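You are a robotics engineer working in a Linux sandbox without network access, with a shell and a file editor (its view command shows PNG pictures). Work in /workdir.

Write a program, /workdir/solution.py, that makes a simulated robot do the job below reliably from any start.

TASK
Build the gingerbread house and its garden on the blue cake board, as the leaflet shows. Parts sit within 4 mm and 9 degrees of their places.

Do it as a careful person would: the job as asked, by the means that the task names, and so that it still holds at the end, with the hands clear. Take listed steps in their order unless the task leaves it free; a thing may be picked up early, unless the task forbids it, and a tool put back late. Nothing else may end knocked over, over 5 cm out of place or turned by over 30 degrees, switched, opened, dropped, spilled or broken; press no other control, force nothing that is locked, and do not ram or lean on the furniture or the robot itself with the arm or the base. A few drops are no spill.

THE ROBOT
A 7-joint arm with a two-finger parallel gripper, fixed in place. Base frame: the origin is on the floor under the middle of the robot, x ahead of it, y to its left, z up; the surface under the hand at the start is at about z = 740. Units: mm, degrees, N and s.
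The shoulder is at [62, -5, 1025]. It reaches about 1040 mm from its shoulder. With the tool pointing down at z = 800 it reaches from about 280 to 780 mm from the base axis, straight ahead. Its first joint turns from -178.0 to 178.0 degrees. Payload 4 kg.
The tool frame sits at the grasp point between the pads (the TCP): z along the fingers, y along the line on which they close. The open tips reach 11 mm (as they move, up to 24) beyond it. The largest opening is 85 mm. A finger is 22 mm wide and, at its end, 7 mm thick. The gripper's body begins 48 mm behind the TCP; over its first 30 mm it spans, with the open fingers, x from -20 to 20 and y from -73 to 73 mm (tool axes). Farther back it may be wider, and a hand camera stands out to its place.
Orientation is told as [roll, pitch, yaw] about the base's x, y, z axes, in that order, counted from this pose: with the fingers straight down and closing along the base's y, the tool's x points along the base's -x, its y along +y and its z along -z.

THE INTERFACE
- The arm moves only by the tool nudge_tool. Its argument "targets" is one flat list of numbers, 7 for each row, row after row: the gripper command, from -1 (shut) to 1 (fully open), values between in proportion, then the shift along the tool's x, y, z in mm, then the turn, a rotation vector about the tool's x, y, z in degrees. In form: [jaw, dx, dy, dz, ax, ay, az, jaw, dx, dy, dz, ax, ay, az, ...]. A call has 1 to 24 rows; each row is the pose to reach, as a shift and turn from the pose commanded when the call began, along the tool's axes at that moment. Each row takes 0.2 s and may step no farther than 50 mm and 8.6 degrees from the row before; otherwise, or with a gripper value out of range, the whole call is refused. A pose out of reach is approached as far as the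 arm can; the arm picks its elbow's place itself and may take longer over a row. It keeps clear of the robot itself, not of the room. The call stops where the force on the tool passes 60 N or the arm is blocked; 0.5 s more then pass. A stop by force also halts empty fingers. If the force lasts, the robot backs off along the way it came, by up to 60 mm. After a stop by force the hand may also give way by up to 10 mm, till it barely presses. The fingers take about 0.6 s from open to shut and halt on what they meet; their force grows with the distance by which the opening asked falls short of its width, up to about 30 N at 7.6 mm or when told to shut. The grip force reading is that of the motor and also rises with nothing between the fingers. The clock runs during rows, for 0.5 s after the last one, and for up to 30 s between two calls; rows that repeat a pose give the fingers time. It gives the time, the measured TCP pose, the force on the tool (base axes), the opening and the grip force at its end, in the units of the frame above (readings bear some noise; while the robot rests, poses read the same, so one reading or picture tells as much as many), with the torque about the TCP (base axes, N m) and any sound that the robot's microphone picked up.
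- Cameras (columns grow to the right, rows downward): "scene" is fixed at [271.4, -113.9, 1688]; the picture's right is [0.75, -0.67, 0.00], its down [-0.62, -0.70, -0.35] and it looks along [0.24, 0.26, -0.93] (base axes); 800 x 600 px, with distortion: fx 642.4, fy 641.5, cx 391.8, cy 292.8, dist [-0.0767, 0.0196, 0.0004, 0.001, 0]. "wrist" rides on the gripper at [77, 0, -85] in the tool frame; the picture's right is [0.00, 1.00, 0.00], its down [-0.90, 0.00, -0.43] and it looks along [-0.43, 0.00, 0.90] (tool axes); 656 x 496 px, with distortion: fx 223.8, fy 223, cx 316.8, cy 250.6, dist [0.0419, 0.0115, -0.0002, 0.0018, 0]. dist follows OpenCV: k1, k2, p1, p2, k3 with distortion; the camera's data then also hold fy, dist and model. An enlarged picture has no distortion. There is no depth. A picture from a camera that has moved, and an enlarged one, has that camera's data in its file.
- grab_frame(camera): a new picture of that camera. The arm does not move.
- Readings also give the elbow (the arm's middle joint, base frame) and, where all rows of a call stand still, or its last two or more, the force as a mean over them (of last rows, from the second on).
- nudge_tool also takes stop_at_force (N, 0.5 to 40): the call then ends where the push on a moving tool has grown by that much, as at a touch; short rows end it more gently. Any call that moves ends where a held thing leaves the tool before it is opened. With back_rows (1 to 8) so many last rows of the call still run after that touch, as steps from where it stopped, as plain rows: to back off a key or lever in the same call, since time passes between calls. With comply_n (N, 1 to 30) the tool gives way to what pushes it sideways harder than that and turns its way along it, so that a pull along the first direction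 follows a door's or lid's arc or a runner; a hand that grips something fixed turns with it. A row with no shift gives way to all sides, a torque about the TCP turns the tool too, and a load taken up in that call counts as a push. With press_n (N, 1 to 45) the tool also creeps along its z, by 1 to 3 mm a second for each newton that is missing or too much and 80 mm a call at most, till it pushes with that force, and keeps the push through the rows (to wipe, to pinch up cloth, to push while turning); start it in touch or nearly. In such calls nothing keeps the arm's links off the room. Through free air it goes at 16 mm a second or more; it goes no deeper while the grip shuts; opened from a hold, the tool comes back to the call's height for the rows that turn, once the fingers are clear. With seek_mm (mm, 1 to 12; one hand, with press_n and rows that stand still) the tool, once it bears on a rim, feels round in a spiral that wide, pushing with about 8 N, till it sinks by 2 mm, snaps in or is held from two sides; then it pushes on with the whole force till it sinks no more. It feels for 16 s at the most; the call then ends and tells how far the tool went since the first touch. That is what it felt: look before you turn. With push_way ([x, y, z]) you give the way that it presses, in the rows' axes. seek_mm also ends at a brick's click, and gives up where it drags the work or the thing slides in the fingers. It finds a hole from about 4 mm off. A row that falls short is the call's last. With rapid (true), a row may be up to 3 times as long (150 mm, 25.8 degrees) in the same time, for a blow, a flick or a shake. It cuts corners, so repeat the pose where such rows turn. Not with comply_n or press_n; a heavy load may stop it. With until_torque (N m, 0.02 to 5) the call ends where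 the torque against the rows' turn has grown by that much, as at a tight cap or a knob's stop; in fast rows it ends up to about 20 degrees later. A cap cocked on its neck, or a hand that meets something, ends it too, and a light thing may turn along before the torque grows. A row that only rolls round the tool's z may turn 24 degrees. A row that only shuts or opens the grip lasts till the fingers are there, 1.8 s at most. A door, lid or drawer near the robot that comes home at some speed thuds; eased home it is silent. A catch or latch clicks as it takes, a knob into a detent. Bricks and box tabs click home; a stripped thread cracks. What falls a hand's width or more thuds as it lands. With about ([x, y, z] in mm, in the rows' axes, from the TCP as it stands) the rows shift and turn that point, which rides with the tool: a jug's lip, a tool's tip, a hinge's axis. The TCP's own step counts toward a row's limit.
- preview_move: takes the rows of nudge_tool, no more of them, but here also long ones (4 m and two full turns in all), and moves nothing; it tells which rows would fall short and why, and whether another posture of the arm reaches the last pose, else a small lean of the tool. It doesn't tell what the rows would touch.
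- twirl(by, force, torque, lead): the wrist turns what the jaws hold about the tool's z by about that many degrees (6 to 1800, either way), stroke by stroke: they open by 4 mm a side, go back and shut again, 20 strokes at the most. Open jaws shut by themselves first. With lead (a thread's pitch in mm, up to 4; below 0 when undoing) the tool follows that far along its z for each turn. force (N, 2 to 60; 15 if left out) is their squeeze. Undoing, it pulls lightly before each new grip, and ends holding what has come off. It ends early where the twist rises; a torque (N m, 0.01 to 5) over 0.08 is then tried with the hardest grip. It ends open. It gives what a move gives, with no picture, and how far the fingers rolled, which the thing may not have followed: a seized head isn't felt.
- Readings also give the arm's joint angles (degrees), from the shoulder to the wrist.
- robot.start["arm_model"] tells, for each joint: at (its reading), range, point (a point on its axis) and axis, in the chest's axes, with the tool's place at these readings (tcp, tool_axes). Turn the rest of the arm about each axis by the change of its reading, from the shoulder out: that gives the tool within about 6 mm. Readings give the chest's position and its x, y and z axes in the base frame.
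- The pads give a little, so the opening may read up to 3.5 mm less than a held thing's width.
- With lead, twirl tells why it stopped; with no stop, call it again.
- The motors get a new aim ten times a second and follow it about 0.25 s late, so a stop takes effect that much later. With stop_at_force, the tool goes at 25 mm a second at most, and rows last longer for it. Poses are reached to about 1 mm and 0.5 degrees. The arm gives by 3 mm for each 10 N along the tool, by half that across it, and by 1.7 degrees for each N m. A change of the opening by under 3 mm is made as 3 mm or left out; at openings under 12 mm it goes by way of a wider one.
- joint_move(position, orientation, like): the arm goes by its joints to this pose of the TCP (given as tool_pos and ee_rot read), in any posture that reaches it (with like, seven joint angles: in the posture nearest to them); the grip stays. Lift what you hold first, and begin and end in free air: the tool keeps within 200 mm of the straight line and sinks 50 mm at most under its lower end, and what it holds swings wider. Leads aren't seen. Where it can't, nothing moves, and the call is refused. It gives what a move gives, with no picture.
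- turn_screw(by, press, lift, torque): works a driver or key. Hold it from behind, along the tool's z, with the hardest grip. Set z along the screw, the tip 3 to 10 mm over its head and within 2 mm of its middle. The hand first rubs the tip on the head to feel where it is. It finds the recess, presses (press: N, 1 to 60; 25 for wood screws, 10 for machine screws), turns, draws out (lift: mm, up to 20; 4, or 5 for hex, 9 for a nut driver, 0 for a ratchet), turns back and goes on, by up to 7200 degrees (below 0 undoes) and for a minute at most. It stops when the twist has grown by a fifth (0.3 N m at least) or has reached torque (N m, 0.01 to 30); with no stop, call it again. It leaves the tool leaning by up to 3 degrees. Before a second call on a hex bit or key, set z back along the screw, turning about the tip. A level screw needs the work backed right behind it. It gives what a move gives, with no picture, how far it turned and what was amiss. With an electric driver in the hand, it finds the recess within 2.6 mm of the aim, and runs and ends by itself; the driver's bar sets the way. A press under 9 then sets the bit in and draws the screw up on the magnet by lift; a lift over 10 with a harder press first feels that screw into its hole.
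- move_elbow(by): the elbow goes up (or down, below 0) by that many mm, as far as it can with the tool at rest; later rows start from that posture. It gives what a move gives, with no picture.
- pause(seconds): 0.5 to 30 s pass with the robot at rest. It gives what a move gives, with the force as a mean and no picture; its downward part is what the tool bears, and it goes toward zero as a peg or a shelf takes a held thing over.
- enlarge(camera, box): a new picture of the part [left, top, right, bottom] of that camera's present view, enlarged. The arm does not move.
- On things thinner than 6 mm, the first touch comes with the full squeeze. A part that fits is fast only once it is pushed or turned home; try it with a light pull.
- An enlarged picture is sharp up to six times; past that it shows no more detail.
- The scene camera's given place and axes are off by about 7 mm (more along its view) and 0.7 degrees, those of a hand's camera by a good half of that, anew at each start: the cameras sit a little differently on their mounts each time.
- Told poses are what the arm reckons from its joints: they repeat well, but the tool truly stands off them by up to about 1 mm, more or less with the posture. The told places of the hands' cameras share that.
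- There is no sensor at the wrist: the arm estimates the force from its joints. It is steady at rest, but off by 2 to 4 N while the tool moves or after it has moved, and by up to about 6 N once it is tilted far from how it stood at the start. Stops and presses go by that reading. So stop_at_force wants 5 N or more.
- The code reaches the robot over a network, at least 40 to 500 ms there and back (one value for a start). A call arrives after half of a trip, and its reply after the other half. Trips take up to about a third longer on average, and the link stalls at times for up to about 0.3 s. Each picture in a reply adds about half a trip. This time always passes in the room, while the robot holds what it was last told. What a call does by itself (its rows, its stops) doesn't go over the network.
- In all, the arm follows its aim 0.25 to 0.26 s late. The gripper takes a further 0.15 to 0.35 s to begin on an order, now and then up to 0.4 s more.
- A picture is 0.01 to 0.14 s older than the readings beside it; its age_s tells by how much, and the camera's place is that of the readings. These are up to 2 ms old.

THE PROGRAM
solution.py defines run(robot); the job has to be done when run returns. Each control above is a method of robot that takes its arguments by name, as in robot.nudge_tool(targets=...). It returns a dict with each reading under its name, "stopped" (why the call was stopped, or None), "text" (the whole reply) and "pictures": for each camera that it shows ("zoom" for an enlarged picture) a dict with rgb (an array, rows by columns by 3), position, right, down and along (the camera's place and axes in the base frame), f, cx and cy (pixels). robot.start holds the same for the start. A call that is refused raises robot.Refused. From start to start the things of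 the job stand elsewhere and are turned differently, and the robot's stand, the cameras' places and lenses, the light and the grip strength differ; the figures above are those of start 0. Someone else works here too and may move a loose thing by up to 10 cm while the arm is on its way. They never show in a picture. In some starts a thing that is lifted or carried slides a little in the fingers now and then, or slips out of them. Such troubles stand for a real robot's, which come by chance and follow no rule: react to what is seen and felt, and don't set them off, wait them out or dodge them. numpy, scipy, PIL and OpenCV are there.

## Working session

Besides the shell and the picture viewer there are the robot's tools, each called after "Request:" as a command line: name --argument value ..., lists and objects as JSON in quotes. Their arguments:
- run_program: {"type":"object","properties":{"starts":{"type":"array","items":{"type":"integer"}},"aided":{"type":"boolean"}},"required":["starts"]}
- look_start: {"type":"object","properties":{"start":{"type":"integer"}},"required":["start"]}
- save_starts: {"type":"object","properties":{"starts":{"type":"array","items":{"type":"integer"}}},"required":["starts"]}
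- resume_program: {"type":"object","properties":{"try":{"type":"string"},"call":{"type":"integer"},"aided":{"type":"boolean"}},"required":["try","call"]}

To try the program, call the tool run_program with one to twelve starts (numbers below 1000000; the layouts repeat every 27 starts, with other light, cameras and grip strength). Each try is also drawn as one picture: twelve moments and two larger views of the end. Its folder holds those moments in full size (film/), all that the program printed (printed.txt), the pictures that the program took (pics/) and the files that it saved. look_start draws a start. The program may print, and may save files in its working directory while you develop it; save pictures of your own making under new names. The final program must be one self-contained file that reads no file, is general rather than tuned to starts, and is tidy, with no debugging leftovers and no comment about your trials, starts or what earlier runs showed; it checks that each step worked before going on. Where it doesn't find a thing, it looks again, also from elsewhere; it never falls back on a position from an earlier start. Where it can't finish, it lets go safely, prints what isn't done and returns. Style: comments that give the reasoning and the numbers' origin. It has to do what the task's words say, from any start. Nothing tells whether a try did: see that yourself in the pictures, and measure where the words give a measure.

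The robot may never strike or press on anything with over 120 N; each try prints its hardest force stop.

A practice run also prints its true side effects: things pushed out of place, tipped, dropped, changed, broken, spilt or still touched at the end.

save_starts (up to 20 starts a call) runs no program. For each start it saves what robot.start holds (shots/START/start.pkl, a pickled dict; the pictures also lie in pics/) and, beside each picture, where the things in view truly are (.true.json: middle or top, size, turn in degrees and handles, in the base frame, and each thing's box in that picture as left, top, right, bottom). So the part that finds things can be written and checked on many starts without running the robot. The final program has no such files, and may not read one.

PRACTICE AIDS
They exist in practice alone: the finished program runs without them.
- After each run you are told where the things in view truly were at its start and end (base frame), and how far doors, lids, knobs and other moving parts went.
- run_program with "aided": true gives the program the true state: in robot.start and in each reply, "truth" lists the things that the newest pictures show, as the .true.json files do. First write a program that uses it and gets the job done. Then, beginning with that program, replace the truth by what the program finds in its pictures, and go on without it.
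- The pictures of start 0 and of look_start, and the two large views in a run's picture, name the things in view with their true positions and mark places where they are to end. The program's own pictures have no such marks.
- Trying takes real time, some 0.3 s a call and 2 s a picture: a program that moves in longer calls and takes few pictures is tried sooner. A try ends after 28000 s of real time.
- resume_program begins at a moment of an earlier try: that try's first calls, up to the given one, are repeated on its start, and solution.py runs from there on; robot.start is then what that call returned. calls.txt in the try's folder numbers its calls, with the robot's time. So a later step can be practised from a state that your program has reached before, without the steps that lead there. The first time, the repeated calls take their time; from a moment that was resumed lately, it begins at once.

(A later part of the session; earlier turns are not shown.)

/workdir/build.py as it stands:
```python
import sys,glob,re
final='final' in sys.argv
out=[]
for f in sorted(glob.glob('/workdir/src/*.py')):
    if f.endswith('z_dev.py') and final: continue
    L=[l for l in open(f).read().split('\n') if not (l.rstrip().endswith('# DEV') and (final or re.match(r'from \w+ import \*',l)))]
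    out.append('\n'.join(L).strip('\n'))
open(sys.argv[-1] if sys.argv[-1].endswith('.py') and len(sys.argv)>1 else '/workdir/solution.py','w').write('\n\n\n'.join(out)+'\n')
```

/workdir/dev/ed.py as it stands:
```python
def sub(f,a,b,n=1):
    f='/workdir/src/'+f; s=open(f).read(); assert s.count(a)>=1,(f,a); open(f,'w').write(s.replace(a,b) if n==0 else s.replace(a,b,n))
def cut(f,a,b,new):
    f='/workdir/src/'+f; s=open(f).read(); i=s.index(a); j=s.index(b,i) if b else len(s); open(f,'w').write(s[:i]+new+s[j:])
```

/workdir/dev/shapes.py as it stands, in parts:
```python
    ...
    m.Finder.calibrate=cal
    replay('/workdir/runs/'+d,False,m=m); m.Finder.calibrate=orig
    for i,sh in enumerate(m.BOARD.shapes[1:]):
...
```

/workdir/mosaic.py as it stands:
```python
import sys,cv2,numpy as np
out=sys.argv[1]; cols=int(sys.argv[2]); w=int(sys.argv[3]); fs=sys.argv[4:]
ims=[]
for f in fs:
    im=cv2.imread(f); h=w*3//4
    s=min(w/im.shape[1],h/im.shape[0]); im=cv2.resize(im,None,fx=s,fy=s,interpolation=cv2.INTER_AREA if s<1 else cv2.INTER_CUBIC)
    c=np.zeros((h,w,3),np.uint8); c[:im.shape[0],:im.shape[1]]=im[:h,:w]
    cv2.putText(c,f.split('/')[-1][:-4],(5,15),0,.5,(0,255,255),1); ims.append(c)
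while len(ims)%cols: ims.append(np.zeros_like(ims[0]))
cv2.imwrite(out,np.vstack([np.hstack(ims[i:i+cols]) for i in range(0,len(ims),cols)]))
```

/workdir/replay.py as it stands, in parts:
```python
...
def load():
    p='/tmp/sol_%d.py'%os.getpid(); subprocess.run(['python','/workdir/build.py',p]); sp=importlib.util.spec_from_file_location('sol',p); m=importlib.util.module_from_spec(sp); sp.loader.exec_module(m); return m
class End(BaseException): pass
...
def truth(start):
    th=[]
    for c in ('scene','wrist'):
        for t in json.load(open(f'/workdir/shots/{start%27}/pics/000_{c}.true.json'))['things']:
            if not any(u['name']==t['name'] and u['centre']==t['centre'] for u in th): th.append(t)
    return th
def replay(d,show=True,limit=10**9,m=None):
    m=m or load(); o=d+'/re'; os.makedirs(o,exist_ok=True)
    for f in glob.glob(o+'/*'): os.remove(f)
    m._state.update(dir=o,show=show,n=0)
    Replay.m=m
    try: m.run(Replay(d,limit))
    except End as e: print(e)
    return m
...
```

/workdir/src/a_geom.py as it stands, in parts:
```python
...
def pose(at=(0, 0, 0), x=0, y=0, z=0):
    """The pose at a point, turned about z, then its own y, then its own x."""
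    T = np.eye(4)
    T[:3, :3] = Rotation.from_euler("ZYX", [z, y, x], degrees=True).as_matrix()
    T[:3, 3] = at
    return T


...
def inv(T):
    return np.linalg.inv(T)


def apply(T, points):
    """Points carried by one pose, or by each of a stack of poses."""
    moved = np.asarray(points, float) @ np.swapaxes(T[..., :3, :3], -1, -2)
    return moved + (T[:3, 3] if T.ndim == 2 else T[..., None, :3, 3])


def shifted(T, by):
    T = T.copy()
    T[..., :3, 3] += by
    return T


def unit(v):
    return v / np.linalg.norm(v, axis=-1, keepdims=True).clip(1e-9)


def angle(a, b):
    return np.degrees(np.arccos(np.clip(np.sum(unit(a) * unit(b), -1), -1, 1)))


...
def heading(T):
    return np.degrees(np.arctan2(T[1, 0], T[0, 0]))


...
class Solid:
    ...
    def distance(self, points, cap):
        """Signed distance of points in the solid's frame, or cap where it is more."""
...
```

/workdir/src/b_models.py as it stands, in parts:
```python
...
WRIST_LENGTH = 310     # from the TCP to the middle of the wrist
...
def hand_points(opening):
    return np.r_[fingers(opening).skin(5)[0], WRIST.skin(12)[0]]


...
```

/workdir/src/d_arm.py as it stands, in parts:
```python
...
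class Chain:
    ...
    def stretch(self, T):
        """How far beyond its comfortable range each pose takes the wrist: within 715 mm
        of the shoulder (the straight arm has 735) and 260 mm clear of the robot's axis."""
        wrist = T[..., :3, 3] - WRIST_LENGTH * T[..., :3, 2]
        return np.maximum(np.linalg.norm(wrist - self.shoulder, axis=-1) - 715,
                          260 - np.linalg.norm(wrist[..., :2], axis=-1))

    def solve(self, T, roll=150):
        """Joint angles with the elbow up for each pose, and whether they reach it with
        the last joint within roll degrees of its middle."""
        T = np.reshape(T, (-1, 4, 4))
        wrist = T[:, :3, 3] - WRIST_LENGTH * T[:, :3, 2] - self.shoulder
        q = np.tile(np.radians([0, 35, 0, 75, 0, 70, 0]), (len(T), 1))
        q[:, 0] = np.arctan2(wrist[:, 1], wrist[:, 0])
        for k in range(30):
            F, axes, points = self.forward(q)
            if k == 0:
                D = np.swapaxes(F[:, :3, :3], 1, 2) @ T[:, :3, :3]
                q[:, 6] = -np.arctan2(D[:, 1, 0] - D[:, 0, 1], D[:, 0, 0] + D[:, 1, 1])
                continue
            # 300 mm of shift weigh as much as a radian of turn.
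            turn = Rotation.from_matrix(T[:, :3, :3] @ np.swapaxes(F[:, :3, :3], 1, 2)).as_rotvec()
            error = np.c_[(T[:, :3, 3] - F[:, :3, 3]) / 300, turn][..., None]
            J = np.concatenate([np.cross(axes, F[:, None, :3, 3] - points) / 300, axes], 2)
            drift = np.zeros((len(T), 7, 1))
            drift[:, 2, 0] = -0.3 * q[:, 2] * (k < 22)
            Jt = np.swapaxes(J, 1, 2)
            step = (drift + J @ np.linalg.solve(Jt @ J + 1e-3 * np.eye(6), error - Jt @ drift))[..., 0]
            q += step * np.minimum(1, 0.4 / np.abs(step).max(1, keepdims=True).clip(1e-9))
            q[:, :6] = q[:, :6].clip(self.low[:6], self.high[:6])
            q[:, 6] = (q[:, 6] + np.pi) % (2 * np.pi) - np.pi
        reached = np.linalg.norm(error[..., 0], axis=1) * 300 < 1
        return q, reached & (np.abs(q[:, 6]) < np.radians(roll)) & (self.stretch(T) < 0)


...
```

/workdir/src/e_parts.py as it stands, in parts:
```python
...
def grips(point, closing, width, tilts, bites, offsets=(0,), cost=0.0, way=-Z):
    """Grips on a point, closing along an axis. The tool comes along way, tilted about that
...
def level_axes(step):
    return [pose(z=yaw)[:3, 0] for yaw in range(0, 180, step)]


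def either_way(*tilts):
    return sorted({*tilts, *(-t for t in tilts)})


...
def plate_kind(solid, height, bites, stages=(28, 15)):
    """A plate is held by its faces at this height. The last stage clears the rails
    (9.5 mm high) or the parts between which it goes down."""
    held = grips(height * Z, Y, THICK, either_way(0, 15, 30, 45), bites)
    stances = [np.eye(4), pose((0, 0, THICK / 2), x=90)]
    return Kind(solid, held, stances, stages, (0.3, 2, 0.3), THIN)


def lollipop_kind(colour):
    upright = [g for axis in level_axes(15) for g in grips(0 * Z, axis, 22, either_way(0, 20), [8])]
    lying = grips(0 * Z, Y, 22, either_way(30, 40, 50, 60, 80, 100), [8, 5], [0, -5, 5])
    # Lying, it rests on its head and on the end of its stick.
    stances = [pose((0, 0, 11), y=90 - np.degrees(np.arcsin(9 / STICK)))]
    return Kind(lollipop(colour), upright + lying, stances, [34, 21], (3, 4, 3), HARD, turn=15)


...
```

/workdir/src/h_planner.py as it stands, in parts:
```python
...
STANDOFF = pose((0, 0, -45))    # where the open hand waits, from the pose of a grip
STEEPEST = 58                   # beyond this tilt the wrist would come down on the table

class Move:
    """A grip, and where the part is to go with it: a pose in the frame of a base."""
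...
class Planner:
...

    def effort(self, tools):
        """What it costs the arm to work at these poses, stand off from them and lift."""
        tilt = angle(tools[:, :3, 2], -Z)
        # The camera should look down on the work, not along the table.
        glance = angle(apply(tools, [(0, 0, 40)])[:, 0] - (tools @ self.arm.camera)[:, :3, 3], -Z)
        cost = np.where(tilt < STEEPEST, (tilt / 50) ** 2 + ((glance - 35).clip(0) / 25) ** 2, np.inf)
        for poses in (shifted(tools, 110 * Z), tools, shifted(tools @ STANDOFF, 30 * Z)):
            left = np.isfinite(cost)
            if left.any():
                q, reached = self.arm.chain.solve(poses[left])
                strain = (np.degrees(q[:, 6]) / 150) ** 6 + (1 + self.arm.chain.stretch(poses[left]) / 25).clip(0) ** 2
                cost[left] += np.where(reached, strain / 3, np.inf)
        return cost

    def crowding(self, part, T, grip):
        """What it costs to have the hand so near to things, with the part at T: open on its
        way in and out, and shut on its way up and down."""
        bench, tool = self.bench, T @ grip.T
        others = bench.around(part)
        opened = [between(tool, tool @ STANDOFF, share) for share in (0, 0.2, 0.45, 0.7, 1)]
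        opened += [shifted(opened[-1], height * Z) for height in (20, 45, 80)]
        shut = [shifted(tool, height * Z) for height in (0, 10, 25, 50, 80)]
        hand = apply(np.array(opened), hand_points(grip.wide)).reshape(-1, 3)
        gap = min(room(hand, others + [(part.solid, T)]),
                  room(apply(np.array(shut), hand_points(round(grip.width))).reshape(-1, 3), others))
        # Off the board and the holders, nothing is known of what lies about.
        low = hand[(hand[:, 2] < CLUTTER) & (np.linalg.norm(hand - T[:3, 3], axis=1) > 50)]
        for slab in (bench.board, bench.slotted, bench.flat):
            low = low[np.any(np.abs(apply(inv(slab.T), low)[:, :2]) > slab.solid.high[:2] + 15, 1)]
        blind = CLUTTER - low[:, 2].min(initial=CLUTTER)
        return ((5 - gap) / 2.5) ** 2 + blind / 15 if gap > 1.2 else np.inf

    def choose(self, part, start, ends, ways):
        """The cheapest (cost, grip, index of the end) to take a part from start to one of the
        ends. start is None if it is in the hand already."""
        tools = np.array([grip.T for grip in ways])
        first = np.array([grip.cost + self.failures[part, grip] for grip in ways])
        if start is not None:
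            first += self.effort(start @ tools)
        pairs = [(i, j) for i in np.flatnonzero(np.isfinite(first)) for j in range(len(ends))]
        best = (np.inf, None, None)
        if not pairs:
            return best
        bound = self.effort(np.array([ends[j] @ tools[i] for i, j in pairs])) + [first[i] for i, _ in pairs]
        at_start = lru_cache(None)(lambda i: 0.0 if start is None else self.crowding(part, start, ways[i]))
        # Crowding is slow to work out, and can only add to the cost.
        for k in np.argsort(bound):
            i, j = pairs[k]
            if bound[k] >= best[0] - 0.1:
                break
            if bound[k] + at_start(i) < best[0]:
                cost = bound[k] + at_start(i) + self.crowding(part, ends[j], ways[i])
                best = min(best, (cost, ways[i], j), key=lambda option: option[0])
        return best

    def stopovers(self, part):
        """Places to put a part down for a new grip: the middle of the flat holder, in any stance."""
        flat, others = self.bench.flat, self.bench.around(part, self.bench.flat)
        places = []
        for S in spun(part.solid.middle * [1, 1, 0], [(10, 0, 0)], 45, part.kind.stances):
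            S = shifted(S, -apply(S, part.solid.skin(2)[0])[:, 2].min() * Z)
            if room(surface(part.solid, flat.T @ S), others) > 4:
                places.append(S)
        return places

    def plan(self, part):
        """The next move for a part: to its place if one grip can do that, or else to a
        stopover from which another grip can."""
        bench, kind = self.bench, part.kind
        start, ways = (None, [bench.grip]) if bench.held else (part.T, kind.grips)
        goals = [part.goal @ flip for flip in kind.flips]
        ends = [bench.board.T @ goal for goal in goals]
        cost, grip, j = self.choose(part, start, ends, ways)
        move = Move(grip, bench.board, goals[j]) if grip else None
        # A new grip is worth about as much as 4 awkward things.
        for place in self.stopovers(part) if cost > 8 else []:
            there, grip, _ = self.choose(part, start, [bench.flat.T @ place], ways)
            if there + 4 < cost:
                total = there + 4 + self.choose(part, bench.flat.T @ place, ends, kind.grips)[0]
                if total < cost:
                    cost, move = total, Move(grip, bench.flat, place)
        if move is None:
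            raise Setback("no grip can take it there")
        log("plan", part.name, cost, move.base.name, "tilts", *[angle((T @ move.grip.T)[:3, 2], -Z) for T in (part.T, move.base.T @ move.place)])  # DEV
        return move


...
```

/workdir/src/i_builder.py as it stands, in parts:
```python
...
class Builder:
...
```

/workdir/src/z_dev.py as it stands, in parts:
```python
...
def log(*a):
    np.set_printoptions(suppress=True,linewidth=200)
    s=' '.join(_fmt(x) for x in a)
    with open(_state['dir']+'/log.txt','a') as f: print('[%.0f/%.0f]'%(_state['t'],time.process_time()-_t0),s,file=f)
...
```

View /tmp/m.jpg

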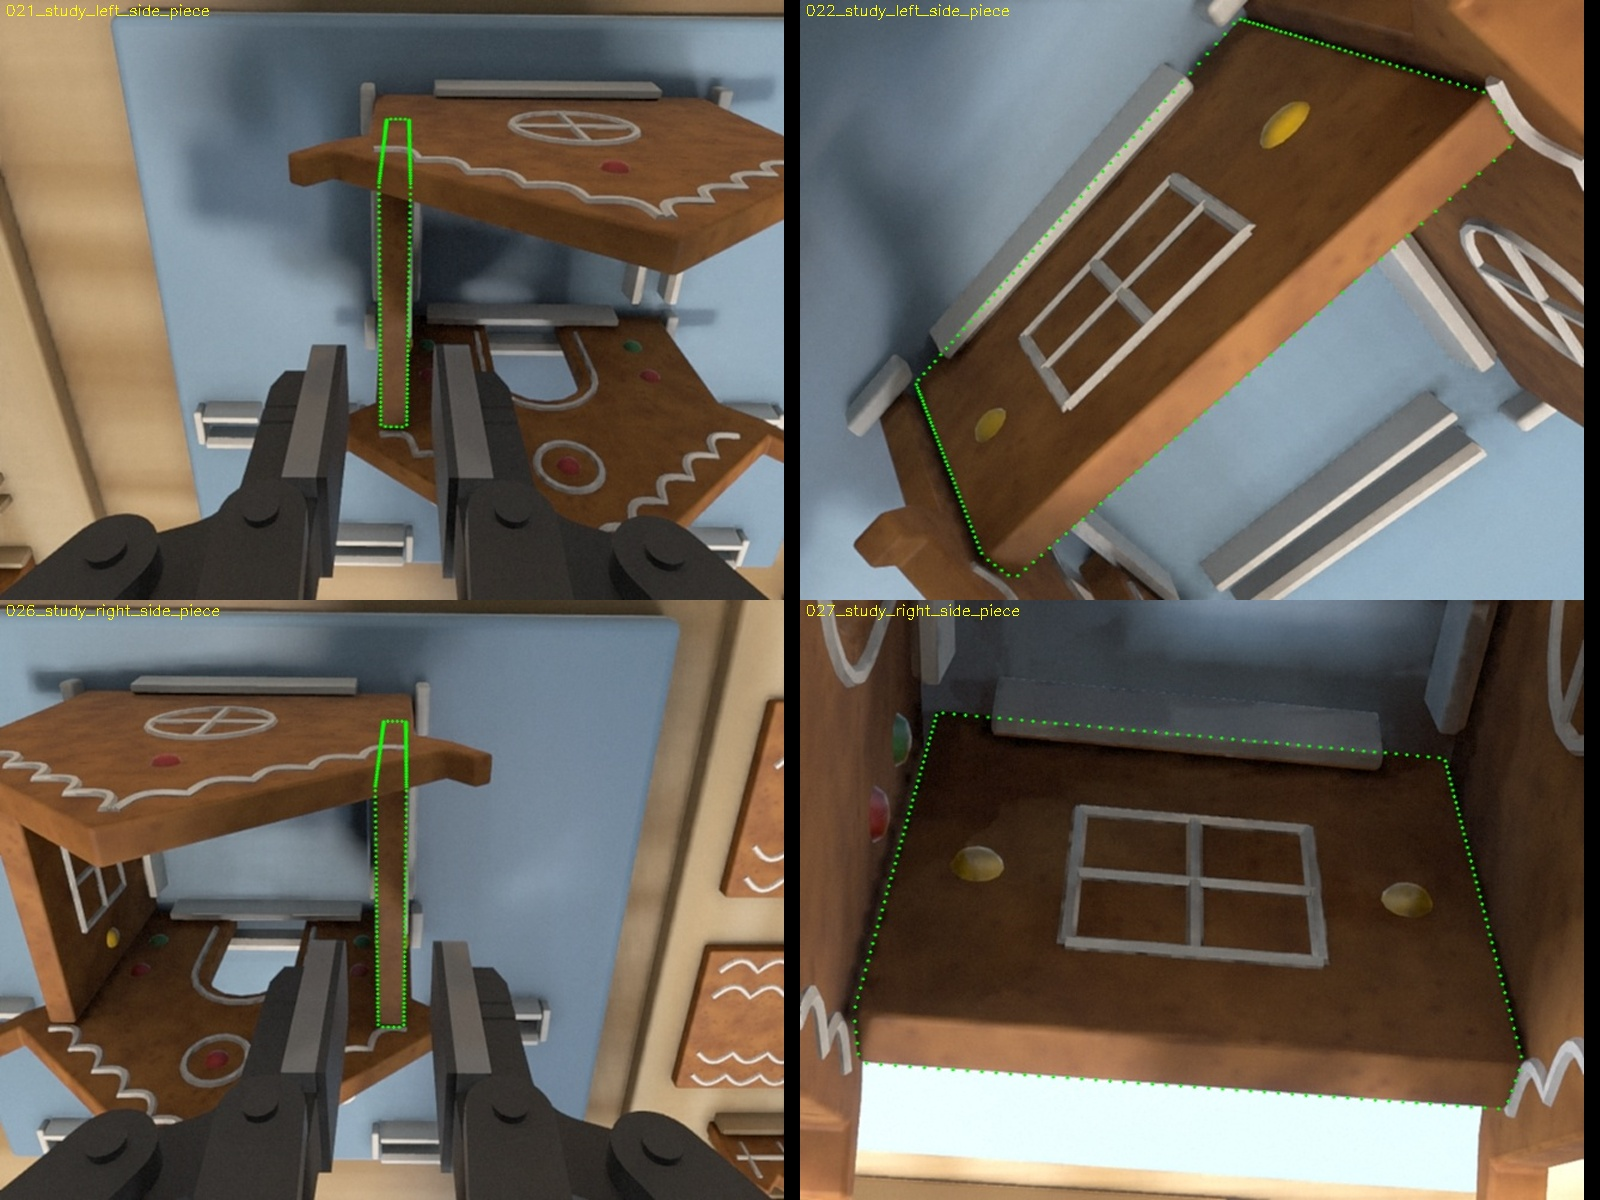

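```bash
cd /workdir && cat > dev/dumpstate.py <<'E'
import sys; sys.path.insert(0,'/workdir')
from replay import *
m=load()
for d in sys.argv[1:]:
    keep={}
    orig=m.Builder.fit_in
    def stop(s,part): keep['b']=s.bench; raise End('ok')
    m.Builder.fit_in=stop
    replay('/workdir/runs/'+d,False,m=m); m.Builder.fit_in=orig
    if 'b' not in keep: continue
    b=keep['b']; s=int(d.split('start')[1])
    pickle.dump({t.name:(t.T,t.base and t.base.name) for t in b.things},open(f'/workdir/dev/state{s%27}.pkl','wb'))
    print(d,[np.round([*m.apply(m.inv(b.flat.T),x.T[:3,3])[:2],m.heading(m.inv(b.flat.T)@x.T)]) for x in (b.board,b.slotted,b.leaflet)],np.round(m.apply(m.inv(b.leaflet.T),b.board.T[:3,3])))
E
python dev/dumpstate.py 022_start0 022_start2 022_start3 022_start5 022_start7 022_start22; ls runs | tr '\n' ' '; python - <<'E'
from replay import *
for s in range(27):
    for t in truth(s):
        if ('lolli' in t['name'] and t['tilt']>10) or ('chimney' in t['name'] and (t['tilt']>3 or t['foot_top_z'][0]<748)): print(s,t['name'],t['centre'],t['yaw'],t['tilt'],t['foot_top_z'])
E
```

```text
ok
022_start0 [array([ 65., 227., -86.]), array([ 19., 457.,  -0.]), array([231., 264., -86.])] [  24. -169.   13.]
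ok
022_start2 [array([ -5., 233.,  10.]), array([ -0., 457.,   0.]), array([234., 205., -88.])] [ -36. -238.   13.]
ok
022_start3 [array([ -0., 217., -91.]), array([-29., 465.,   1.]), array([195., 298., -92.])] [  86. -193.   13.]
ok
022_start5 [array([ 64., 231.,  84.]), array([ -5., 464.,  -1.]), array([231., 184., -93.])] [ -39. -170.   13.]
ok
022_start7 [array([-34., 226., 172.]), array([ -1., 456.,   0.]), array([232., 188., -83.])] [ -69. -260.   13.]
ok
022_start22 [array([ 11., 230.,   8.]), array([-23., 458.,   3.]), array([215., 254., -91.])] [  27. -203.   13.]
003_start0 004_start3 005_start6 006_start6 007_start16 008_start16 009_start16 010_start11 010_start23 011_start19 011_start23 011_start7 012_start24 012_start4 013_start0 013_start12 013_start20 013_start22 013_start24 013_start5 014_start0 014_start12 014_start5 015_start3 015_start7 016_start3 017_start3 018_start3 019_start3 020_start16 020_start19 021_start3 021_start7 022_start0 022_start2 022_start22 022_start3 022_start5 022_start7 0 gingerbread chimney [655.0, -58.0, 751.0] 106.0 90 [740.0, 762.0]
0 red lollipop [582.0, -94.0, 758.0] -14.0 80 [741.0, 774.0]
1 yellow lollipop [443.0, 514.0, 753.0] 25.0 70 [731.0, 775.0]
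4 red lollipop [627.0, 49.0, 757.0] 9.0 80 [739.0, 776.0]
4 yellow lollipop [665.0, 153.0, 753.0] 72.0 96 [736.0, 770.0]
5 gingerbread chimney [628.0, 489.0, 758.0] -51.0 0 [740.0, 776.0]
5 yellow lollipop [599.0, 452.0, 757.0] -53.0 80 [739.0, 776.0]
8 yellow lollipop [640.0, 128.0, 747.0] -80.0 80 [727.0, 768.0]
9 yellow lollipop [486.0, 483.0, 753.0] 5.0 70 [731.0, 776.0]
10 gingerbread chimney [595.0, 472.0, 751.0] 118.0 90 [740.0, 762.0]
10 yellow lollipop [521.0, 439.0, 755.0] 42.0 73 [734.0, 775.0]
12 gingerbread chimney [644.0, 89.0, 763.0] -55.0 17 [740.0, 786.0]
13 red lollipop [687.0, 106.0, 748.0] 37.0 80 [731.0, 764.0]
14 yellow lollipop [706.0, 39.0, 753.0] 152.0 95 [739.0, 768.0]
15 yellow lollipop [498.0, 476.0, 752.0] 116.0 91 [740.0, 764.0]
17 gingerbread chimney [551.0, 424.0, 758.0] -45.0 0 [740.0, 776.0]
17 red lollipop [508.0, 463.0, 752.0] 143.0 94 [739.0, 766.0]
17 yellow lollipop [486.0, 411.0, 760.0] 119.0 87 [747.0, 773.0]
18 yellow lollipop [664.0, 111.0, 748.0] 60.0 80 [729.0, 766.0]
20 gingerbread chimney [705.0, 79.0, 756.0] -11.0 90 [740.0, 772.0]
20 red lollipop [376.0, 143.0, 757.0] -68.0 78 [737.0, 776.0]
22 yellow lollipop [613.0, 65.0, 765.0] 6.0 129 [734.0, 796.0]
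24 red lollipop [465.0, 555.0, 748.0] -58.0 80 [731.0, 764.0]
24 yellow lollipop [436.0, 524.0, 752.0] -147.0 92 [740.0, 764.0]
```

```bash
cd /workdir && cat > dev/plantest.py <<'E'
import sys,time; sys.path.insert(0,'/workdir')
from replay import *
m=load(); m._state['dir']='/tmp'
class Fake:
    Refused=Exception
    def __init__(s,n): s.start=pickle.load(open(f'/workdir/shots/{n}/start.pkl','rb'))
def setup(n):
    B=m.Builder(Fake(n)); b=B.bench; T=truth(n); f=f'/workdir/dev/state{n}.pkl'
    if os.path.exists(f):
        st=pickle.load(open(f,'rb')); by={t.name:t for t in b.things}
        for t in b.things: t.T,t.base=st[t.name][0],by.get(st[t.name][1])
        return B
    g=lambda k:[np.array(t['centre'][:2]) for t in T if k in t['name']]
    bt=[t for t in T if 'board' in t['name']][0]
    b.board.T=m.pose((*bt['centre'][:2],m.BOARD_TOP),z=bt['yaw'])
    hd=lambda d:np.degrees(np.arctan2(d[1],d[0]))
    c=g('forked')[0]; b.slotted.T=m.pose((*c,750),z=hd(g('door')[0]-c))
    r=g('roof'); fe=np.mean(g('fence'),0); r.sort(key=lambda p:np.linalg.norm(p-fe))
    b.flat.T=m.pose((*r[0],750),z=hd(r[1]-fe))@m.pose((35,0,0))
    x=m.apply(m.inv(b.flat.T),b.board.T[:3,3])
    b.leaflet.T=b.flat.T@m.pose((max(200,x[0]+170),x[1],-10),z=-90)
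    for p in b.parts: p.T,p.base=p.holder.T@p.rest,p.holder
    return B
def test(n,only=None):
    B=setup(n); b=B.bench; out=[]; t0=time.time()
    for p in b.parts:
        if only is None or any(o in p.name for o in only):
          s=''
          for k in range(3):
            try:
                if p.T is None: s+='LOST'; break
                mv=B.planner.plan(p); c=m._state['cost']
            except m.Setback as e: s+='FAIL'; break
            s+='%.0f'%c+('' if mv.base is b.board else '>')
            tool=p.T@mv.grip.T; p.T=mv.base.T@mv.place
            if mv.base is b.board: break
          out.append(s)
        p.T,p.base=b.board.T@p.goal,b.board
    print('%2d'%n,'*' if os.path.exists(f'/workdir/dev/state{n}.pkl') else ' ',' '.join('%4s'%o for o in out),' %.0fs'%(time.time()-t0),flush=True)
if __name__=='__main__':
    only=[a for a in sys.argv[1:] if not a.isdigit()] or None
    for n in [int(a) for a in sys.argv[1:] if a.isdigit()] or range(27): test(n,only)
E
python - <<'E'
import sys; sys.path.insert(0,'/workdir/dev')
from ed import *
sub('h_planner.py','''        log("plan", part.name''','''        _state["cost"] = cost  # DEV
        log("plan", part.name''')
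E
python dev/plantest.py
```

```text
 0 *    0    0    0    0    1    1 17>7    0    1 FAIL    0    0    1    0  11s
 1      1    2    0    0    1    3    0    0    1    0    0    0    0    0  4s
 2 *    0    1    0    0    1    3    0    0    1    0    0    0    0    0  4s
 3 *    1    3    0    0    2    1    0    0    1    0    0    0    0    0  4s
 4      1    3    0    0    3    1    1    0    3    0    0    0    0    0  4s
 5 *    3 FAIL    0    0    1    2    3    0    2    0    6    1 FAIL FAIL  8s
 6      0    0    0    0    2    1    0    0    1    0    0    0    0    0  4s
 7 *    1    3    0    0    2    1    0    0    1    0    0    0    0    0  4s
 8      1    1    0    0    2    1    0    0    1    0    0    0    0    0  4s
 9      1    1    0    0    3    1    1    0    1    0    0    0    0    0  4s
10      1    3    0    0    2    1    0    0    1    0    0    0    0    0  4s
11      0    0    0    0    2    1    0    0    1    0    0    0    1    0  4s
12      1    3    0    0    2    1    0    0    1    0    0    0    1    0  5s
13      0    1    0    0    1    3    0    0    1    0    0    0    0    0  4s
14      1    1    0    0    2    1    0    0    1    0    0    0    0    0  4s
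15      1    3    0    0    2    1    0    0    1    0    0    0    0    0  4s
16      0    0    0    0    1    1    0    0    1    0    0    0    0    0  4s
17      0    1    0    0    1    2    0    0    1    0    0    0    0    0  4s
18      0    1    0    0    2    1    0    0    1    0    0    0    1    0  5s
19      1    3    0    0    1    1    0    0    1    0    0    0    0    0  4s
20      1    2    0    0    3    1    1    0    1    0    0    0    0    0  4s
21      1 FAIL    0    0    2    1    3    0    1    0    0    0    0    0  4s
22 *    0    0    0    0    1    3    0    0    1    0 FAIL    0    0    0  4s
23      0    0    0    0    2    1    0    0    1    0    0    0    5    0  5s
24      2 FAIL    0    0    5    1    0    0    3    0    0    0    1    0  3s
25      0    1    0    0    2    1    0    0    1    0    0    0    1    0  4s
26      1    1    0    0    2    1    0    0    1    0    0    0    0    0  4s
```

```bash
cd /workdir && cat > dev/why.py <<'E'
import sys; sys.path.insert(0,'/workdir/dev')
from plantest import *
np.set_printoptions(suppress=True,precision=1,linewidth=200)
def why(n,name,ends=True):
    B=setup(n); b=B.bench; P=B.planner; ch=B.arm.chain
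    for p in b.parts:
        if p.name==name: break
        p.T,p.base=b.board.T@p.goal,b.board
    print(n,name,'at',p.T[:3,3],'shoulder',ch.shoulder)
    for g in p.kind.grips[::2]:
        row=[]
        for T in [p.T]+[b.board.T@p.goal@f for f in p.kind.flips][:2]:
            t=T@g.T; ps=np.array([t,m.shifted(t,110*m.Z),m.shifted(t@m.STANDOFF,30*m.Z)]); q,ok=ch.solve(ps)
            row.append('tilt%3.0f st%s q7%5.0f q6%4.0f ok%s cr%.1f'%(m.angle(t[:3,2],-m.Z),ch.stretch(ps).round(),np.degrees(q[0,6]),np.degrees(q[0,5]),ok*1,P.crowding(p,T,g)))
        print(' | '.join(row))
if __name__=='__main__': why(int(sys.argv[1]),sys.argv[2])
E
python dev/why.py 5 "door gable" | cut -c1-75;  python dev/why.py 24 "door gable" | cut -c1-75; python dev/why.py 21 "door gable" | cut -c1-75; python dev/why.py 5 "left fence"
```

```text
5 door gable at [286.3 768.6 750.1] shoulder [  60.    -0.1 1025. ]
tilt 45 st[ 1. 15. -0.] q7  -91 q6  71 ok[0 0 1] cr0.0 | tilt 45 st[-112.  
tilt 30 st[24. 46. 29.] q7 -110 q6  86 ok[0 0 0] cr0.0 | tilt 30 st[-103.  
tilt 15 st[57. 83. 68.] q7 -124 q6 109 ok[0 0 0] cr0.0 | tilt 15 st[-85. -5
tilt  0 st[ 97. 122. 113.] q7 -124 q6 109 ok[0 0 0] cr0.0 | tilt  0 st[-60.
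tilt 15 st[139. 162. 160.] q7 -119 q6 109 ok[0 0 0] cr0.0 | tilt 15 st[-29.
tilt 30 st[182. 200. 206.] q7 -111 q6 109 ok[0 0 0] cr0.0 | tilt 30 st[ 4. 
tilt 45 st[222. 233. 248.] q7  -97 q6 109 ok[0 0 0] cr0.0 | tilt 45 st[36. 
tilt 45 st[222. 233. 248.] q7   83 q6 109 ok[0 0 0] cr0.0 | tilt 45 st[36. 
tilt 30 st[182. 200. 206.] q7   70 q6 109 ok[0 0 0] cr0.0 | tilt 30 st[ 4. 
tilt 15 st[139. 162. 160.] q7   61 q6 109 ok[0 0 0] cr0.0 | tilt 15 st[-29.
tilt  0 st[ 97. 122. 113.] q7   56 q6 109 ok[0 0 0] cr0.0 | tilt  0 st[-60.
tilt 15 st[57. 83. 68.] q7   56 q6 109 ok[0 0 0] cr0.0 | tilt 15 st[-85. -5
tilt 30 st[24. 46. 29.] q7   70 q6  86 ok[0 0 0] cr0.0 | tilt 30 st[-103.  
tilt 45 st[ 1. 15. -0.] q7   89 q6  71 ok[0 0 1] cr0.0 | tilt 45 st[-112.  
24 door gable at [168.4 807.4 750. ] shoulder [  60.     0.1 1024.7]
tilt 45 st[-5. 10. -8.] q7  -94 q6  66 ok[1 0 1] cr0.0 | tilt 45 st[100. 11
tilt 30 st[25. 47. 28.] q7 -115 q6  84 ok[0 0 0] cr0.0 | tilt 30 st[40. 61.
tilt 15 st[65. 90. 75.] q7 -130 q6 109 ok[0 0 0] cr0.0 | tilt 15 st[-29.  -
tilt  0 st[111. 136. 126.] q7 -130 q6 109 ok[0 0 0] cr0.0 | tilt  0 st[-105
tilt 15 st[159. 181. 180.] q7 -124 q6 109 ok[0 0 0] cr0.0 | tilt 15 st[-184
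tilt 30 st[206. 224. 231.] q7 -115 q6 109 ok[0 0 0] cr0.0 | tilt 30 st[-201
tilt 45 st[249. 260. 277.] q7 -100 q6 109 ok[0 0 0] cr0.0 | tilt 45 st[-138
tilt 45 st[249. 260. 277.] q7   80 q6 109 ok[0 0 0] cr0.0 | tilt 45 st[-138
tilt 30 st[206. 224. 231.] q7   65 q6 109 ok[0 0 0] cr0.0 | tilt 30 st[-201
tilt 15 st[159. 181. 180.] q7   56 q6 109 ok[0 0 0] cr0.0 | tilt 15 st[-184
tilt  0 st[111. 136. 126.] q7   50 q6 109 ok[0 0 0] cr0.0 | tilt  0 st[-105
tilt 15 st[65. 90. 75.] q7   50 q6 109 ok[0 0 0] cr0.0 | tilt 15 st[-29.  -
tilt 30 st[25. 47. 28.] q7   65 q6  84 ok[0 0 0] cr0.0 | tilt 30 st[40. 61.
tilt 45 st[-5. 10. -8.] q7   86 q6  66 ok[1 0 1] cr0.0 | tilt 45 st[100. 11
21 door gable at [272.9 752.9 750. ] shoulder [  60.     0.  1024.8]
tilt 45 st[-8.  7. -7.] q7  -87 q6  71 ok[1 0 1] cr0.0 | tilt 45 st[-59. -4
tilt 30 st[13. 35. 19.] q7 -103 q6  80 ok[0 0 0] cr0.0 | tilt 30 st[-93. -6
tilt 15 st[43. 68. 54.] q7 -120 q6 109 ok[0 0 0] cr0.0 | tilt 15 st[-126.  
tilt  0 st[ 79. 105.  95.] q7 -121 q6 109 ok[0 0 0] cr0.0 | tilt  0 st[-155
tilt 15 st[119. 142. 139.] q7 -117 q6 109 ok[0 0 0] cr0.0 | tilt 15 st[-179
tilt 30 st[159. 178. 183.] q7 -109 q6 109 ok[0 0 0] cr0.0 | tilt 30 st[-195
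tilt 45 st[197. 209. 223.] q7  -96 q6 109 ok[0 0 0] cr0.0 | tilt 45 st[-200
tilt 45 st[197. 209. 223.] q7   84 q6 109 ok[0 0 0] cr0.0 | tilt 45 st[-200
tilt 30 st[159. 178. 183.] q7   71 q6 109 ok[0 0 0] cr0.0 | tilt 30 st[-195
tilt 15 st[119. 142. 139.] q7   63 q6 109 ok[0 0 0] cr0.0 | tilt 15 st[-179
tilt  0 st[ 79. 105.  95.] q7   59 q6 109 ok[0 0 0] cr0.0 | tilt  0 st[-155
tilt 15 st[43. 68. 54.] q7   60 q6 109 ok[0 0 0] cr0.0 | tilt 15 st[-126.  
tilt 30 st[13. 35. 19.] q7   77 q6  80 ok[0 0 0] cr0.0 | tilt 30 st[-93. -6
tilt 45 st[-8.  7. -7.] q7   93 q6  71 ok[1 0 1] cr0.0 | tilt 45 st[-59. -4
5 left fence at [419.1 249.6 750. ] shoulder [  60.    -0.1 1025. ]
tilt 45 st[-186. -179. -166.] q7  -30 q6  69 ok[1 1 1] crinf | tilt 45 st[4. 9. 9.] q7  -74 q6  84 ok[0 0 0] crinf | tilt 45 st[ 93.  98. 109.] q7   86 q6 109 ok[0 0 0] crinf
tilt 30 st[-222. -203. -202.] q7  -39 q6  55 ok[1 1 1] cr1.5 | tilt 30 st[-0. 13.  7.] q7  -82 q6  79 ok[1 0 0] cr1.4 | tilt 30 st[64. 76. 79.] q7   79 q6 109 ok[0 0 0] crinf
tilt 15 st[-251. -224. -232.] q7  -54 q6  43 ok[1 1 1] cr0.8 | tilt 15 st[ 5. 23. 14.] q7  -93 q6  80 ok[0 0 0] cr0.8 | tilt 15 st[38. 56. 52.] q7   76 q6 109 ok[0 0 0] cr0.8
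tilt  0 st[-228. -228. -228.] q7  -80 q6  35 ok[1 1 1] cr0.1 | tilt  0 st[18. 37. 29.] q7 -102 q6  90 ok[0 0 0] cr0.1 | tilt  0 st[18. 37. 29.] q7   78 q6  91 ok[0 0 0] cr0.1
tilt 15 st[-215. -215. -214.] q7 -111 q6  35 ok[1 1 1] cr0.8 | tilt 15 st[38. 56. 52.] q7 -104 q6 109 ok[0 0 0] cr0.8 | tilt 15 st[ 5. 23. 14.] q7   87 q6  80 ok[0 0 0] cr0.8
tilt 30 st[-216. -216. -218.] q7 -136 q6  43 ok[1 1 1] cr2.1 | tilt 30 st[64. 76. 79.] q7 -101 q6 109 ok[0 0 0] crinf | tilt 30 st[-0. 13.  7.] q7   98 q6  79 ok[1 0 0] cr2.1
tilt 45 st[-227. -227. -235.] q7 -151 q6  56 ok[0 1 1] crinf | tilt 45 st[ 93.  98. 109.] q7  -94 q6 109 ok[0 0 0] crinf | tilt 45 st[4. 9. 9.] q7  106 q6  84 ok[0 0 0] crinf
tilt 45 st[-227. -227. -235.] q7   29 q6  56 ok[1 1 1] crinf | tilt 45 st[ 93.  98. 109.] q7   86 q6 109 ok[0 0 0] crinf | tilt 45 st[4. 9. 9.] q7  -74 q6  84 ok[0 0 0] crinf
tilt 30 st[-216. -216. -218.] q7   44 q6  43 ok[1 1 1] cr1.5 | tilt 30 st[64. 76. 79.] q7   79 q6 109 ok[0 0 0] crinf | tilt 30 st[-0. 13.  7.] q7  -82 q6  79 ok[1 0 0] cr1.4
tilt 15 st[-215. -215. -214.] q7   69 q6  35 ok[1 1 1] cr0.8 | tilt 15 st[38. 56. 52.] q7   76 q6 109 ok[0 0 0] cr0.8 | tilt 15 st[ 5. 23. 14.] q7  -93 q6  80 ok[0 0 0] cr0.8
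tilt  0 st[-228. -228. -228.] q7  100 q6  35 ok[1 1 1] cr0.1 | tilt  0 st[18. 37. 29.] q7   78 q6  91 ok[0 0 0] cr0.1 | tilt  0 st[18. 37. 29.] q7 -102 q6  90 ok[0 0 0] cr0.1
tilt 15 st[-251. -224. -232.] q7  126 q6  43 ok[1 1 1] cr0.8 | tilt 15 st[ 5. 23. 14.] q7   87 q6  80 ok[0 0 0] cr0.8 | tilt 15 st[38. 56. 52.] q7 -104 q6 109 ok[0 0 0] cr0.8
tilt 30 st[-222. -203. -202.] q7  141 q6  55 ok[1 1 1] cr2.1 | tilt 30 st[-0. 13.  7.] q7   98 q6  79 ok[1 0 0] cr2.1 | tilt 30 st[64. 76. 79.] q7 -101 q6 109 ok[0 0 0] crinf
tilt 45 st[-186. -179. -166.] q7  150 q6  69 ok[1 1 1] crinf | tilt 45 st[4. 9. 9.] q7  106 q6  84 ok[0 0 0] crinf | tilt 45 st[ 93.  98. 109.] q7  -94 q6 109 ok[0 0 0] crinf
```

```bash
cd /workdir && python - <<'E'
import sys; sys.path.insert(0,'/workdir/dev')
from ed import *
# ---- reach
sub('d_arm.py','''        """How far beyond its comfortable range each pose takes the wrist: within 715 mm
        of the shoulder (the straight arm has 735) and 260 mm clear of the robot's axis."""
        wrist = T[..., :3, 3] - WRIST_LENGTH * T[..., :3, 2]
        return np.maximum(np.linalg.norm(wrist - self.shoulder, axis=-1) - 715,
                          260 - np.linalg.norm(wrist[..., :2], axis=-1))
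''','''        """How far beyond its range each pose takes the wrist: within 728 mm of the
        shoulder (the straight arm has 735) and 250 mm clear of the robot's axis."""
        wrist = T[..., :3, 3] - WRIST_LENGTH * T[..., :3, 2]
        return np.maximum(np.linalg.norm(wrist - self.shoulder, axis=-1) - 728,
                          250 - np.linalg.norm(wrist[..., :2], axis=-1))
''')
cut('d_arm.py','    def solve(self, T, roll=150):','        T = np.reshape','''    def drawn_in(self, T):
        """The poses, moved level toward the robot as far as it takes to reach them easily."""
        wrist = T[..., :3, 3] - WRIST_LENGTH * T[..., :3, 2] - self.shoulder
        most = np.sqrt((715 ** 2 - wrist[..., 2:] ** 2).clip(0))
        out = wrist * [1, 1, 0]
        return shifted(T, -unit(out) * (np.linalg.norm(out, axis=-1, keepdims=True) - most).clip(0))

    def solve(self, T, roll=150):
        """Joint angles with the elbow up for each pose, and whether they reach it with
        the last joint within roll degrees of its middle."""
''')
# ---- grips
sub('e_parts.py','either_way(0, 15, 30, 45), bites)','either_way(0, 15, 30, 45, 55, 65), bites)')
cut('e_parts.py','def lollipop_kind','    # Lying, it rests','''def lollipop_kind(colour):
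    """Its head can be held from any side but the stick's."""
    held = [g for axis in level_axes(15) for g in grips(0 * Z, axis, 22, [0], [8])]
    for lean, around, roll in itertools.product((20, 35, 50, 80, 110), range(0, 360, 30), range(0, 180, 30)):
        _, closing, back = (pose(y=lean, z=around) @ pose(z=roll))[:3, :3].T
        held += grips(0 * Z, closing, 22, [0], [8, 5], cost=(min(lean, 50) / 60) ** 2, way=-back)
''')
sub('e_parts.py','upright + lying','held')
# ---- planner
sub('h_planner.py','STEEPEST = 58                   # beyond this tilt the wrist would come down on the table','STEEPEST = 67                   # beyond this tilt the wrist would come down on the table')
cut('h_planner.py','    def effort(self, tools):','    def crowding','''    def effort(self, tools, lift):
        """What it costs the arm to work at these poses, stand off from them and lift."""
        chain, tilt = self.arm.chain, angle(tools[:, :3, 2], -Z)
        # The camera should look down on the work, not along the table.
        glance = angle(apply(tools, [(0, 0, 40)])[:, 0] - (tools @ self.arm.camera)[:, :3, 3], -Z)
        cost = np.where(tilt < STEEPEST, (tilt / 50) ** 2 + ((glance - 35).clip(0) / 25) ** 2, np.inf)
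        for poses in (shifted(tools, lift * Z), tools, tools @ STANDOFF):
            left = np.isfinite(cost)
            if left.any():
                q, reached = chain.solve(poses[left])
                bend, roll = np.degrees(q[:, 5:]).T
                # The arm is least exact when its elbow or its wrist is straight.
                strain = (roll / 150) ** 6 + (1.5 + chain.stretch(poses[left]) / 25).clip(0) ** 2
                strain += (1.5 - np.abs(bend) / 12).clip(0) ** 2
                cost[left] += np.where(reached, strain / 3, np.inf)
        return cost

''')
cut('h_planner.py','    def choose(self','    def stopovers','''    def choose(self, part, start, ends, ways, limit=np.inf):
        """The cheapest (cost, grip, index of the end) under a limit to take a part from start
        to one of the ends. start is None if it is in the hand already."""
        lift, ends = part.kind.stages[0] + 5, np.array(ends)
        first = np.array([grip.cost + self.failures[part, grip] for grip in ways])
        if start is not None:
            first += self.effort(start @ np.array([grip.T for grip in ways]), 30)
        best = (limit, None, None)
        # Each term can only add to the cost, so the slow ones are left out where it is too high already.
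        for i in np.argsort(first):
            grip = ways[i]
            if first[i] >= best[0] - 0.1:
                break
            if angle((ends @ grip.T)[:, :3, 2], -Z).min() >= STEEPEST:
                continue
            taken = first[i] + (0 if start is None else self.crowding(part, start, grip))
            costs = taken + self.effort(ends @ grip.T, lift) if taken < best[0] - 0.1 else []
            for j in np.argsort(costs):
                if costs[j] < best[0] - 0.1:
                    option = (costs[j] + self.crowding(part, ends[j], grip), grip, j)
                    best = min(best, option, key=lambda choice: choice[0])
        return best

''')
sub('h_planner.py','''            there, grip, _ = self.choose(part, start, [bench.flat.T @ place], ways)
            if there + 4 < cost:
                total = there + 4 + self.choose(part, bench.flat.T @ place, ends, kind.grips)[0]
                if total < cost:
                    cost, move = total, Move(grip, bench.flat, place)
''','''            there, grip, _ = self.choose(part, start, [bench.flat.T @ place], ways, cost - 4)
            if grip:
                onward, next_grip, _ = self.choose(part, bench.flat.T @ place, ends, kind.grips, cost - 4 - there)
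                if next_grip:
                    cost, move = there + 4 + onward, Move(grip, bench.flat, place)
''')
E
python dev/plantest.py 0 5 21 22 24 4
```

```text
 0 *    0    0    0    0    1    1 17>7    0    1 FAIL    0    0    1    0  18s
 5 *    1    3    0    0    1    2    3    0    1    0    6    0    3 FAIL  28s
21      1    3    0    0    2    1    1    0    1    0    0    0    0    0  12s
22 *    0    0    0    0    2    2    0    0    1    0 FAIL    0    0    0  11s
24      2    3    0    0    3    2    0    0    2    0    0    0    1    0  12s
 4      1    2    0    0    4    1    0    0    1    0    0    0    0    0  9s
```

```bash
cd /workdir && python dev/why.py 5 "right fence" | cut -c60-200 | head -22; cat > dev/why2.py <<'E'
import sys; sys.path.insert(0,'/workdir/dev')
from plantest import *
np.set_printoptions(suppress=True,precision=1,linewidth=200)
def why(n,name):
    B=setup(n); b=B.bench; P=B.planner; ch=B.arm.chain
    for p in b.parts:
        if p.name==name: break
        p.T,p.base=b.board.T@p.goal,b.board
    print(n,name,'in flat',m.apply(m.inv(b.flat.T),p.T[:3,3]),'in board',m.apply(m.inv(b.board.T),p.T[:3,3]),'tilt',m.angle(p.T[:3,2],m.Z))
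    G=p.kind.grips; e=P.effort(p.T@np.array([g.T for g in G]),30); rows=[]
    for i in np.flatnonzero(np.isfinite(e)):
        g=G[i]; t=p.T@g.T; h=m.apply(t,m.hand_points(g.wide))
        gaps={x.name:x.solid.distance(m.apply(m.inv(x.T),h),5).min() for x in b.things if x.T is not None}; gaps['table']=h[:,2].min()-740
        k=min(gaps,key=gaps.get); rows.append((-gaps[k],k,e[i],m.angle(g.T[:3,2],-m.Z),m.angle(t[:3,2],-m.Z),P.crowding(p,p.T,g)))
    print(len(G),len(rows))
    for r in sorted(rows)[:8]: print('gap %.1f %s effort %.1f lean %.0f tilt %.0f cr %.1f'%(-r[0],*r[1:]))
    print(len(P.stopovers(p)),'stopovers')
why(int(sys.argv[1]),sys.argv[2])
E
python dev/why2.py 0 "red lollipop"; python dev/why2.py 22 "yellow lollipop"; python mosaic.py /tmp/m.jpg 2 800 $(ls runs/022_start0/pics/*zoom.png | tail -8 | head -1) $(ls runs/022_start22/pics/*zoom.png | tail -8| head -1); grep -E "study.*lolli" runs/022_start0/log.txt runs/022_start22/log.txt | cut -c1-220 | head
```

```text
1 1025. ]
f | tilt 65 st[ -5. -14. -10.] q7  -71 q6  81 ok[1 1 1] crinf | tilt 65 st[204. 197. 226.] q7  110 q6 109 ok[0 0 0] crinf
f | tilt 55 st[-11. -12. -14.] q7  -75 q6  77 ok[1 1 1] crinf | tilt 55 st[181. 181. 203.] q7   94 q6 109 ok[0 0 0] crinf
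f | tilt 45 st[-11.  -6. -12.] q7  -82 q6  75 ok[1 1 1] crinf | tilt 45 st[157. 162. 177.] q7   84 q6 109 ok[0 0 0] crinf
4 | tilt 30 st[-2. 11.  1.] q7  -95 q6  78 ok[1 0 0] crinf | tilt 30 st[120. 131. 137.] q7   74 q6 109 ok[0 0 0] cr1.4
8 | tilt 15 st[19. 36. 25.] q7 -108 q6  95 ok[0 0 0] cr0.8 | tilt 15 st[82. 98. 97.] q7   67 q6 109 ok[0 0 0] cr0.8
1 | tilt  0 st[47. 66. 58.] q7 -115 q6 109 ok[0 0 0] cr0.1 | tilt  0 st[47. 66. 58.] q7   65 q6 109 ok[0 0 0] cr0.1
8 | tilt 15 st[82. 98. 97.] q7 -113 q6 109 ok[0 0 0] cr0.8 | tilt 15 st[19. 36. 25.] q7   72 q6  96 ok[0 0 0] cr0.8
1 | tilt 30 st[120. 131. 137.] q7 -106 q6 109 ok[0 0 0] cr2.1 | tilt 30 st[-2. 11.  1.] q7   85 q6  78 ok[1 0 0] crinf
f | tilt 45 st[157. 162. 177.] q7  -96 q6 109 ok[0 0 0] crinf | tilt 45 st[-11.  -6. -12.] q7   98 q6  75 ok[1 1 1] crinf
f | tilt 55 st[181. 181. 203.] q7  -86 q6 109 ok[0 0 0] crinf | tilt 55 st[-11. -12. -14.] q7  105 q6  77 ok[1 1 1] crinf
f | tilt 65 st[204. 197. 226.] q7  -70 q6 109 ok[0 0 0] crinf | tilt 65 st[ -5. -14. -10.] q7  109 q6  81 ok[1 1 1] crinf
f | tilt 65 st[204. 197. 226.] q7  110 q6 109 ok[0 0 0] crinf | tilt 65 st[ -5. -14. -10.] q7  -71 q6  81 ok[1 1 1] crinf
f | tilt 55 st[181. 181. 203.] q7   94 q6 109 ok[0 0 0] crinf | tilt 55 st[-11. -12. -14.] q7  -75 q6  77 ok[1 1 1] crinf
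f | tilt 45 st[157. 162. 177.] q7   84 q6 109 ok[0 0 0] crinf | tilt 45 st[-11.  -6. -12.] q7  -82 q6  75 ok[1 1 1] crinf
4 | tilt 30 st[120. 131. 137.] q7   74 q6 109 ok[0 0 0] cr1.4 | tilt 30 st[-2. 11.  1.] q7  -95 q6  78 ok[1 0 0] crinf
8 | tilt 15 st[82. 98. 97.] q7   67 q6 109 ok[0 0 0] cr0.8 | tilt 15 st[19. 36. 25.] q7 -108 q6  95 ok[0 0 0] cr0.8
1 | tilt  0 st[47. 66. 58.] q7   65 q6 109 ok[0 0 0] cr0.1 | tilt  0 st[47. 66. 58.] q7 -115 q6 109 ok[0 0 0] cr0.1
8 | tilt 15 st[19. 36. 25.] q7   72 q6  96 ok[0 0 0] cr0.8 | tilt 15 st[82. 98. 97.] q7 -113 q6 109 ok[0 0 0] cr0.8
1 | tilt 30 st[-2. 11.  1.] q7   85 q6  78 ok[1 0 0] crinf | tilt 30 st[120. 131. 137.] q7 -106 q6 109 ok[0 0 0] cr2.1
f | tilt 45 st[-11.  -6. -12.] q7   98 q6  75 ok[1 1 1] crinf | tilt 45 st[157. 162. 177.] q7  -96 q6 109 ok[0 0 0] crinf
f | tilt 55 st[-11. -12. -14.] q7  105 q6  77 ok[1 1 1] crinf | tilt 55 st[181. 181. 203.] q7  -86 q6 109 ok[0 0 0] crinf
0 red lollipop in flat [114.6 -47.2  11.6] in board [277.6  28.8   8.5] tilt 88.70183912432879
1464 178
gap 0.4 red lollipop effort 0.0 lean 80 tilt 9 cr inf
gap 0.4 red lollipop effort 1.3 lean 80 tilt 31 cr inf
gap -0.4 red lollipop effort 0.0 lean 80 tilt 9 cr inf
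gap -0.6 red lollipop effort 0.6 lean 80 tilt 9 cr inf
gap -1.0 red lollipop effort 0.0 lean 80 tilt 9 cr inf
gap -1.1 yellow lollipop effort 0.2 lean 110 tilt 21 cr inf
gap -1.3 flat holder effort 0.4 lean 110 tilt 21 cr inf
gap -1.3 flat holder effort 1.3 lean 80 tilt 31 cr inf
8 stopovers
22 yellow lollipop in flat [102.2 113.3   1.4] in board [  74.7 -128.4   -1.9] tilt 129.92328748914522
1464 80
gap 2.0 table effort 1.6 lean 80 tilt 50 cr 3.9
gap 0.4 board effort 0.4 lean 110 tilt 20 cr inf
gap 0.0 table effort 1.6 lean 80 tilt 50 cr inf
gap -0.5 board effort 0.6 lean 110 tilt 20 cr inf
gap -1.0 board effort 0.4 lean 110 tilt 20 cr inf
gap -1.3 board effort 0.5 lean 110 tilt 20 cr inf
gap -1.3 board effort 1.0 lean 110 tilt 20 cr inf
gap -1.5 board effort 0.6 lean 110 tilt 20 cr inf
8 stopovers
runs/022_start0/log.txt:[444/66] study red lollipop q0.71 n226 at [ 579.1 -115.2  762.1] ypr [ 78.  -80.7  -0.6] sd [0.43 0.24 0.29 0.18 0.51 6.  ] true-est [-1.5 -0.2  0.4] tilt 80/81 yaw -14.0/78
runs/022_start22/log.txt:[460/42] study red lollipop q0.67 n155 at [513.6 108.4 809.8] ypr [35.2  3.9  3.3] sd [0.34 0.27 0.52 0.45 0.66 6.  ] true-est [-0.1 -0.7  0.9] tilt 6/5 yaw -55.0/35
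runs/022_start22/log.txt:[466/42] study yellow lollipop q0.79 n228 at [613.1  47.3 752.9] ypr [-86.8 -50.9 179.4] sd [0.48 0.24 0.37 0.17 0.36 6.  ] true-est [-1.7 -0.6  1.4] tilt 129/129 yaw 6.0/-87
```

```bash
cd /workdir && cp -r src /tmp/src_new && cp bak/src_022/*.py src/ && python replay.py runs/022_start2 90 | tail -1; cp /tmp/src_new/*.py src/; ls runs/022_start2/re | grep take_door; python mosaic.py /tmp/m.jpg 1 1000 $(ls runs/022_start2/re/*take_door* | tail -1)
```

```text
limit
013_take_door_gable.jpg
023_take_door_gable.jpg
```

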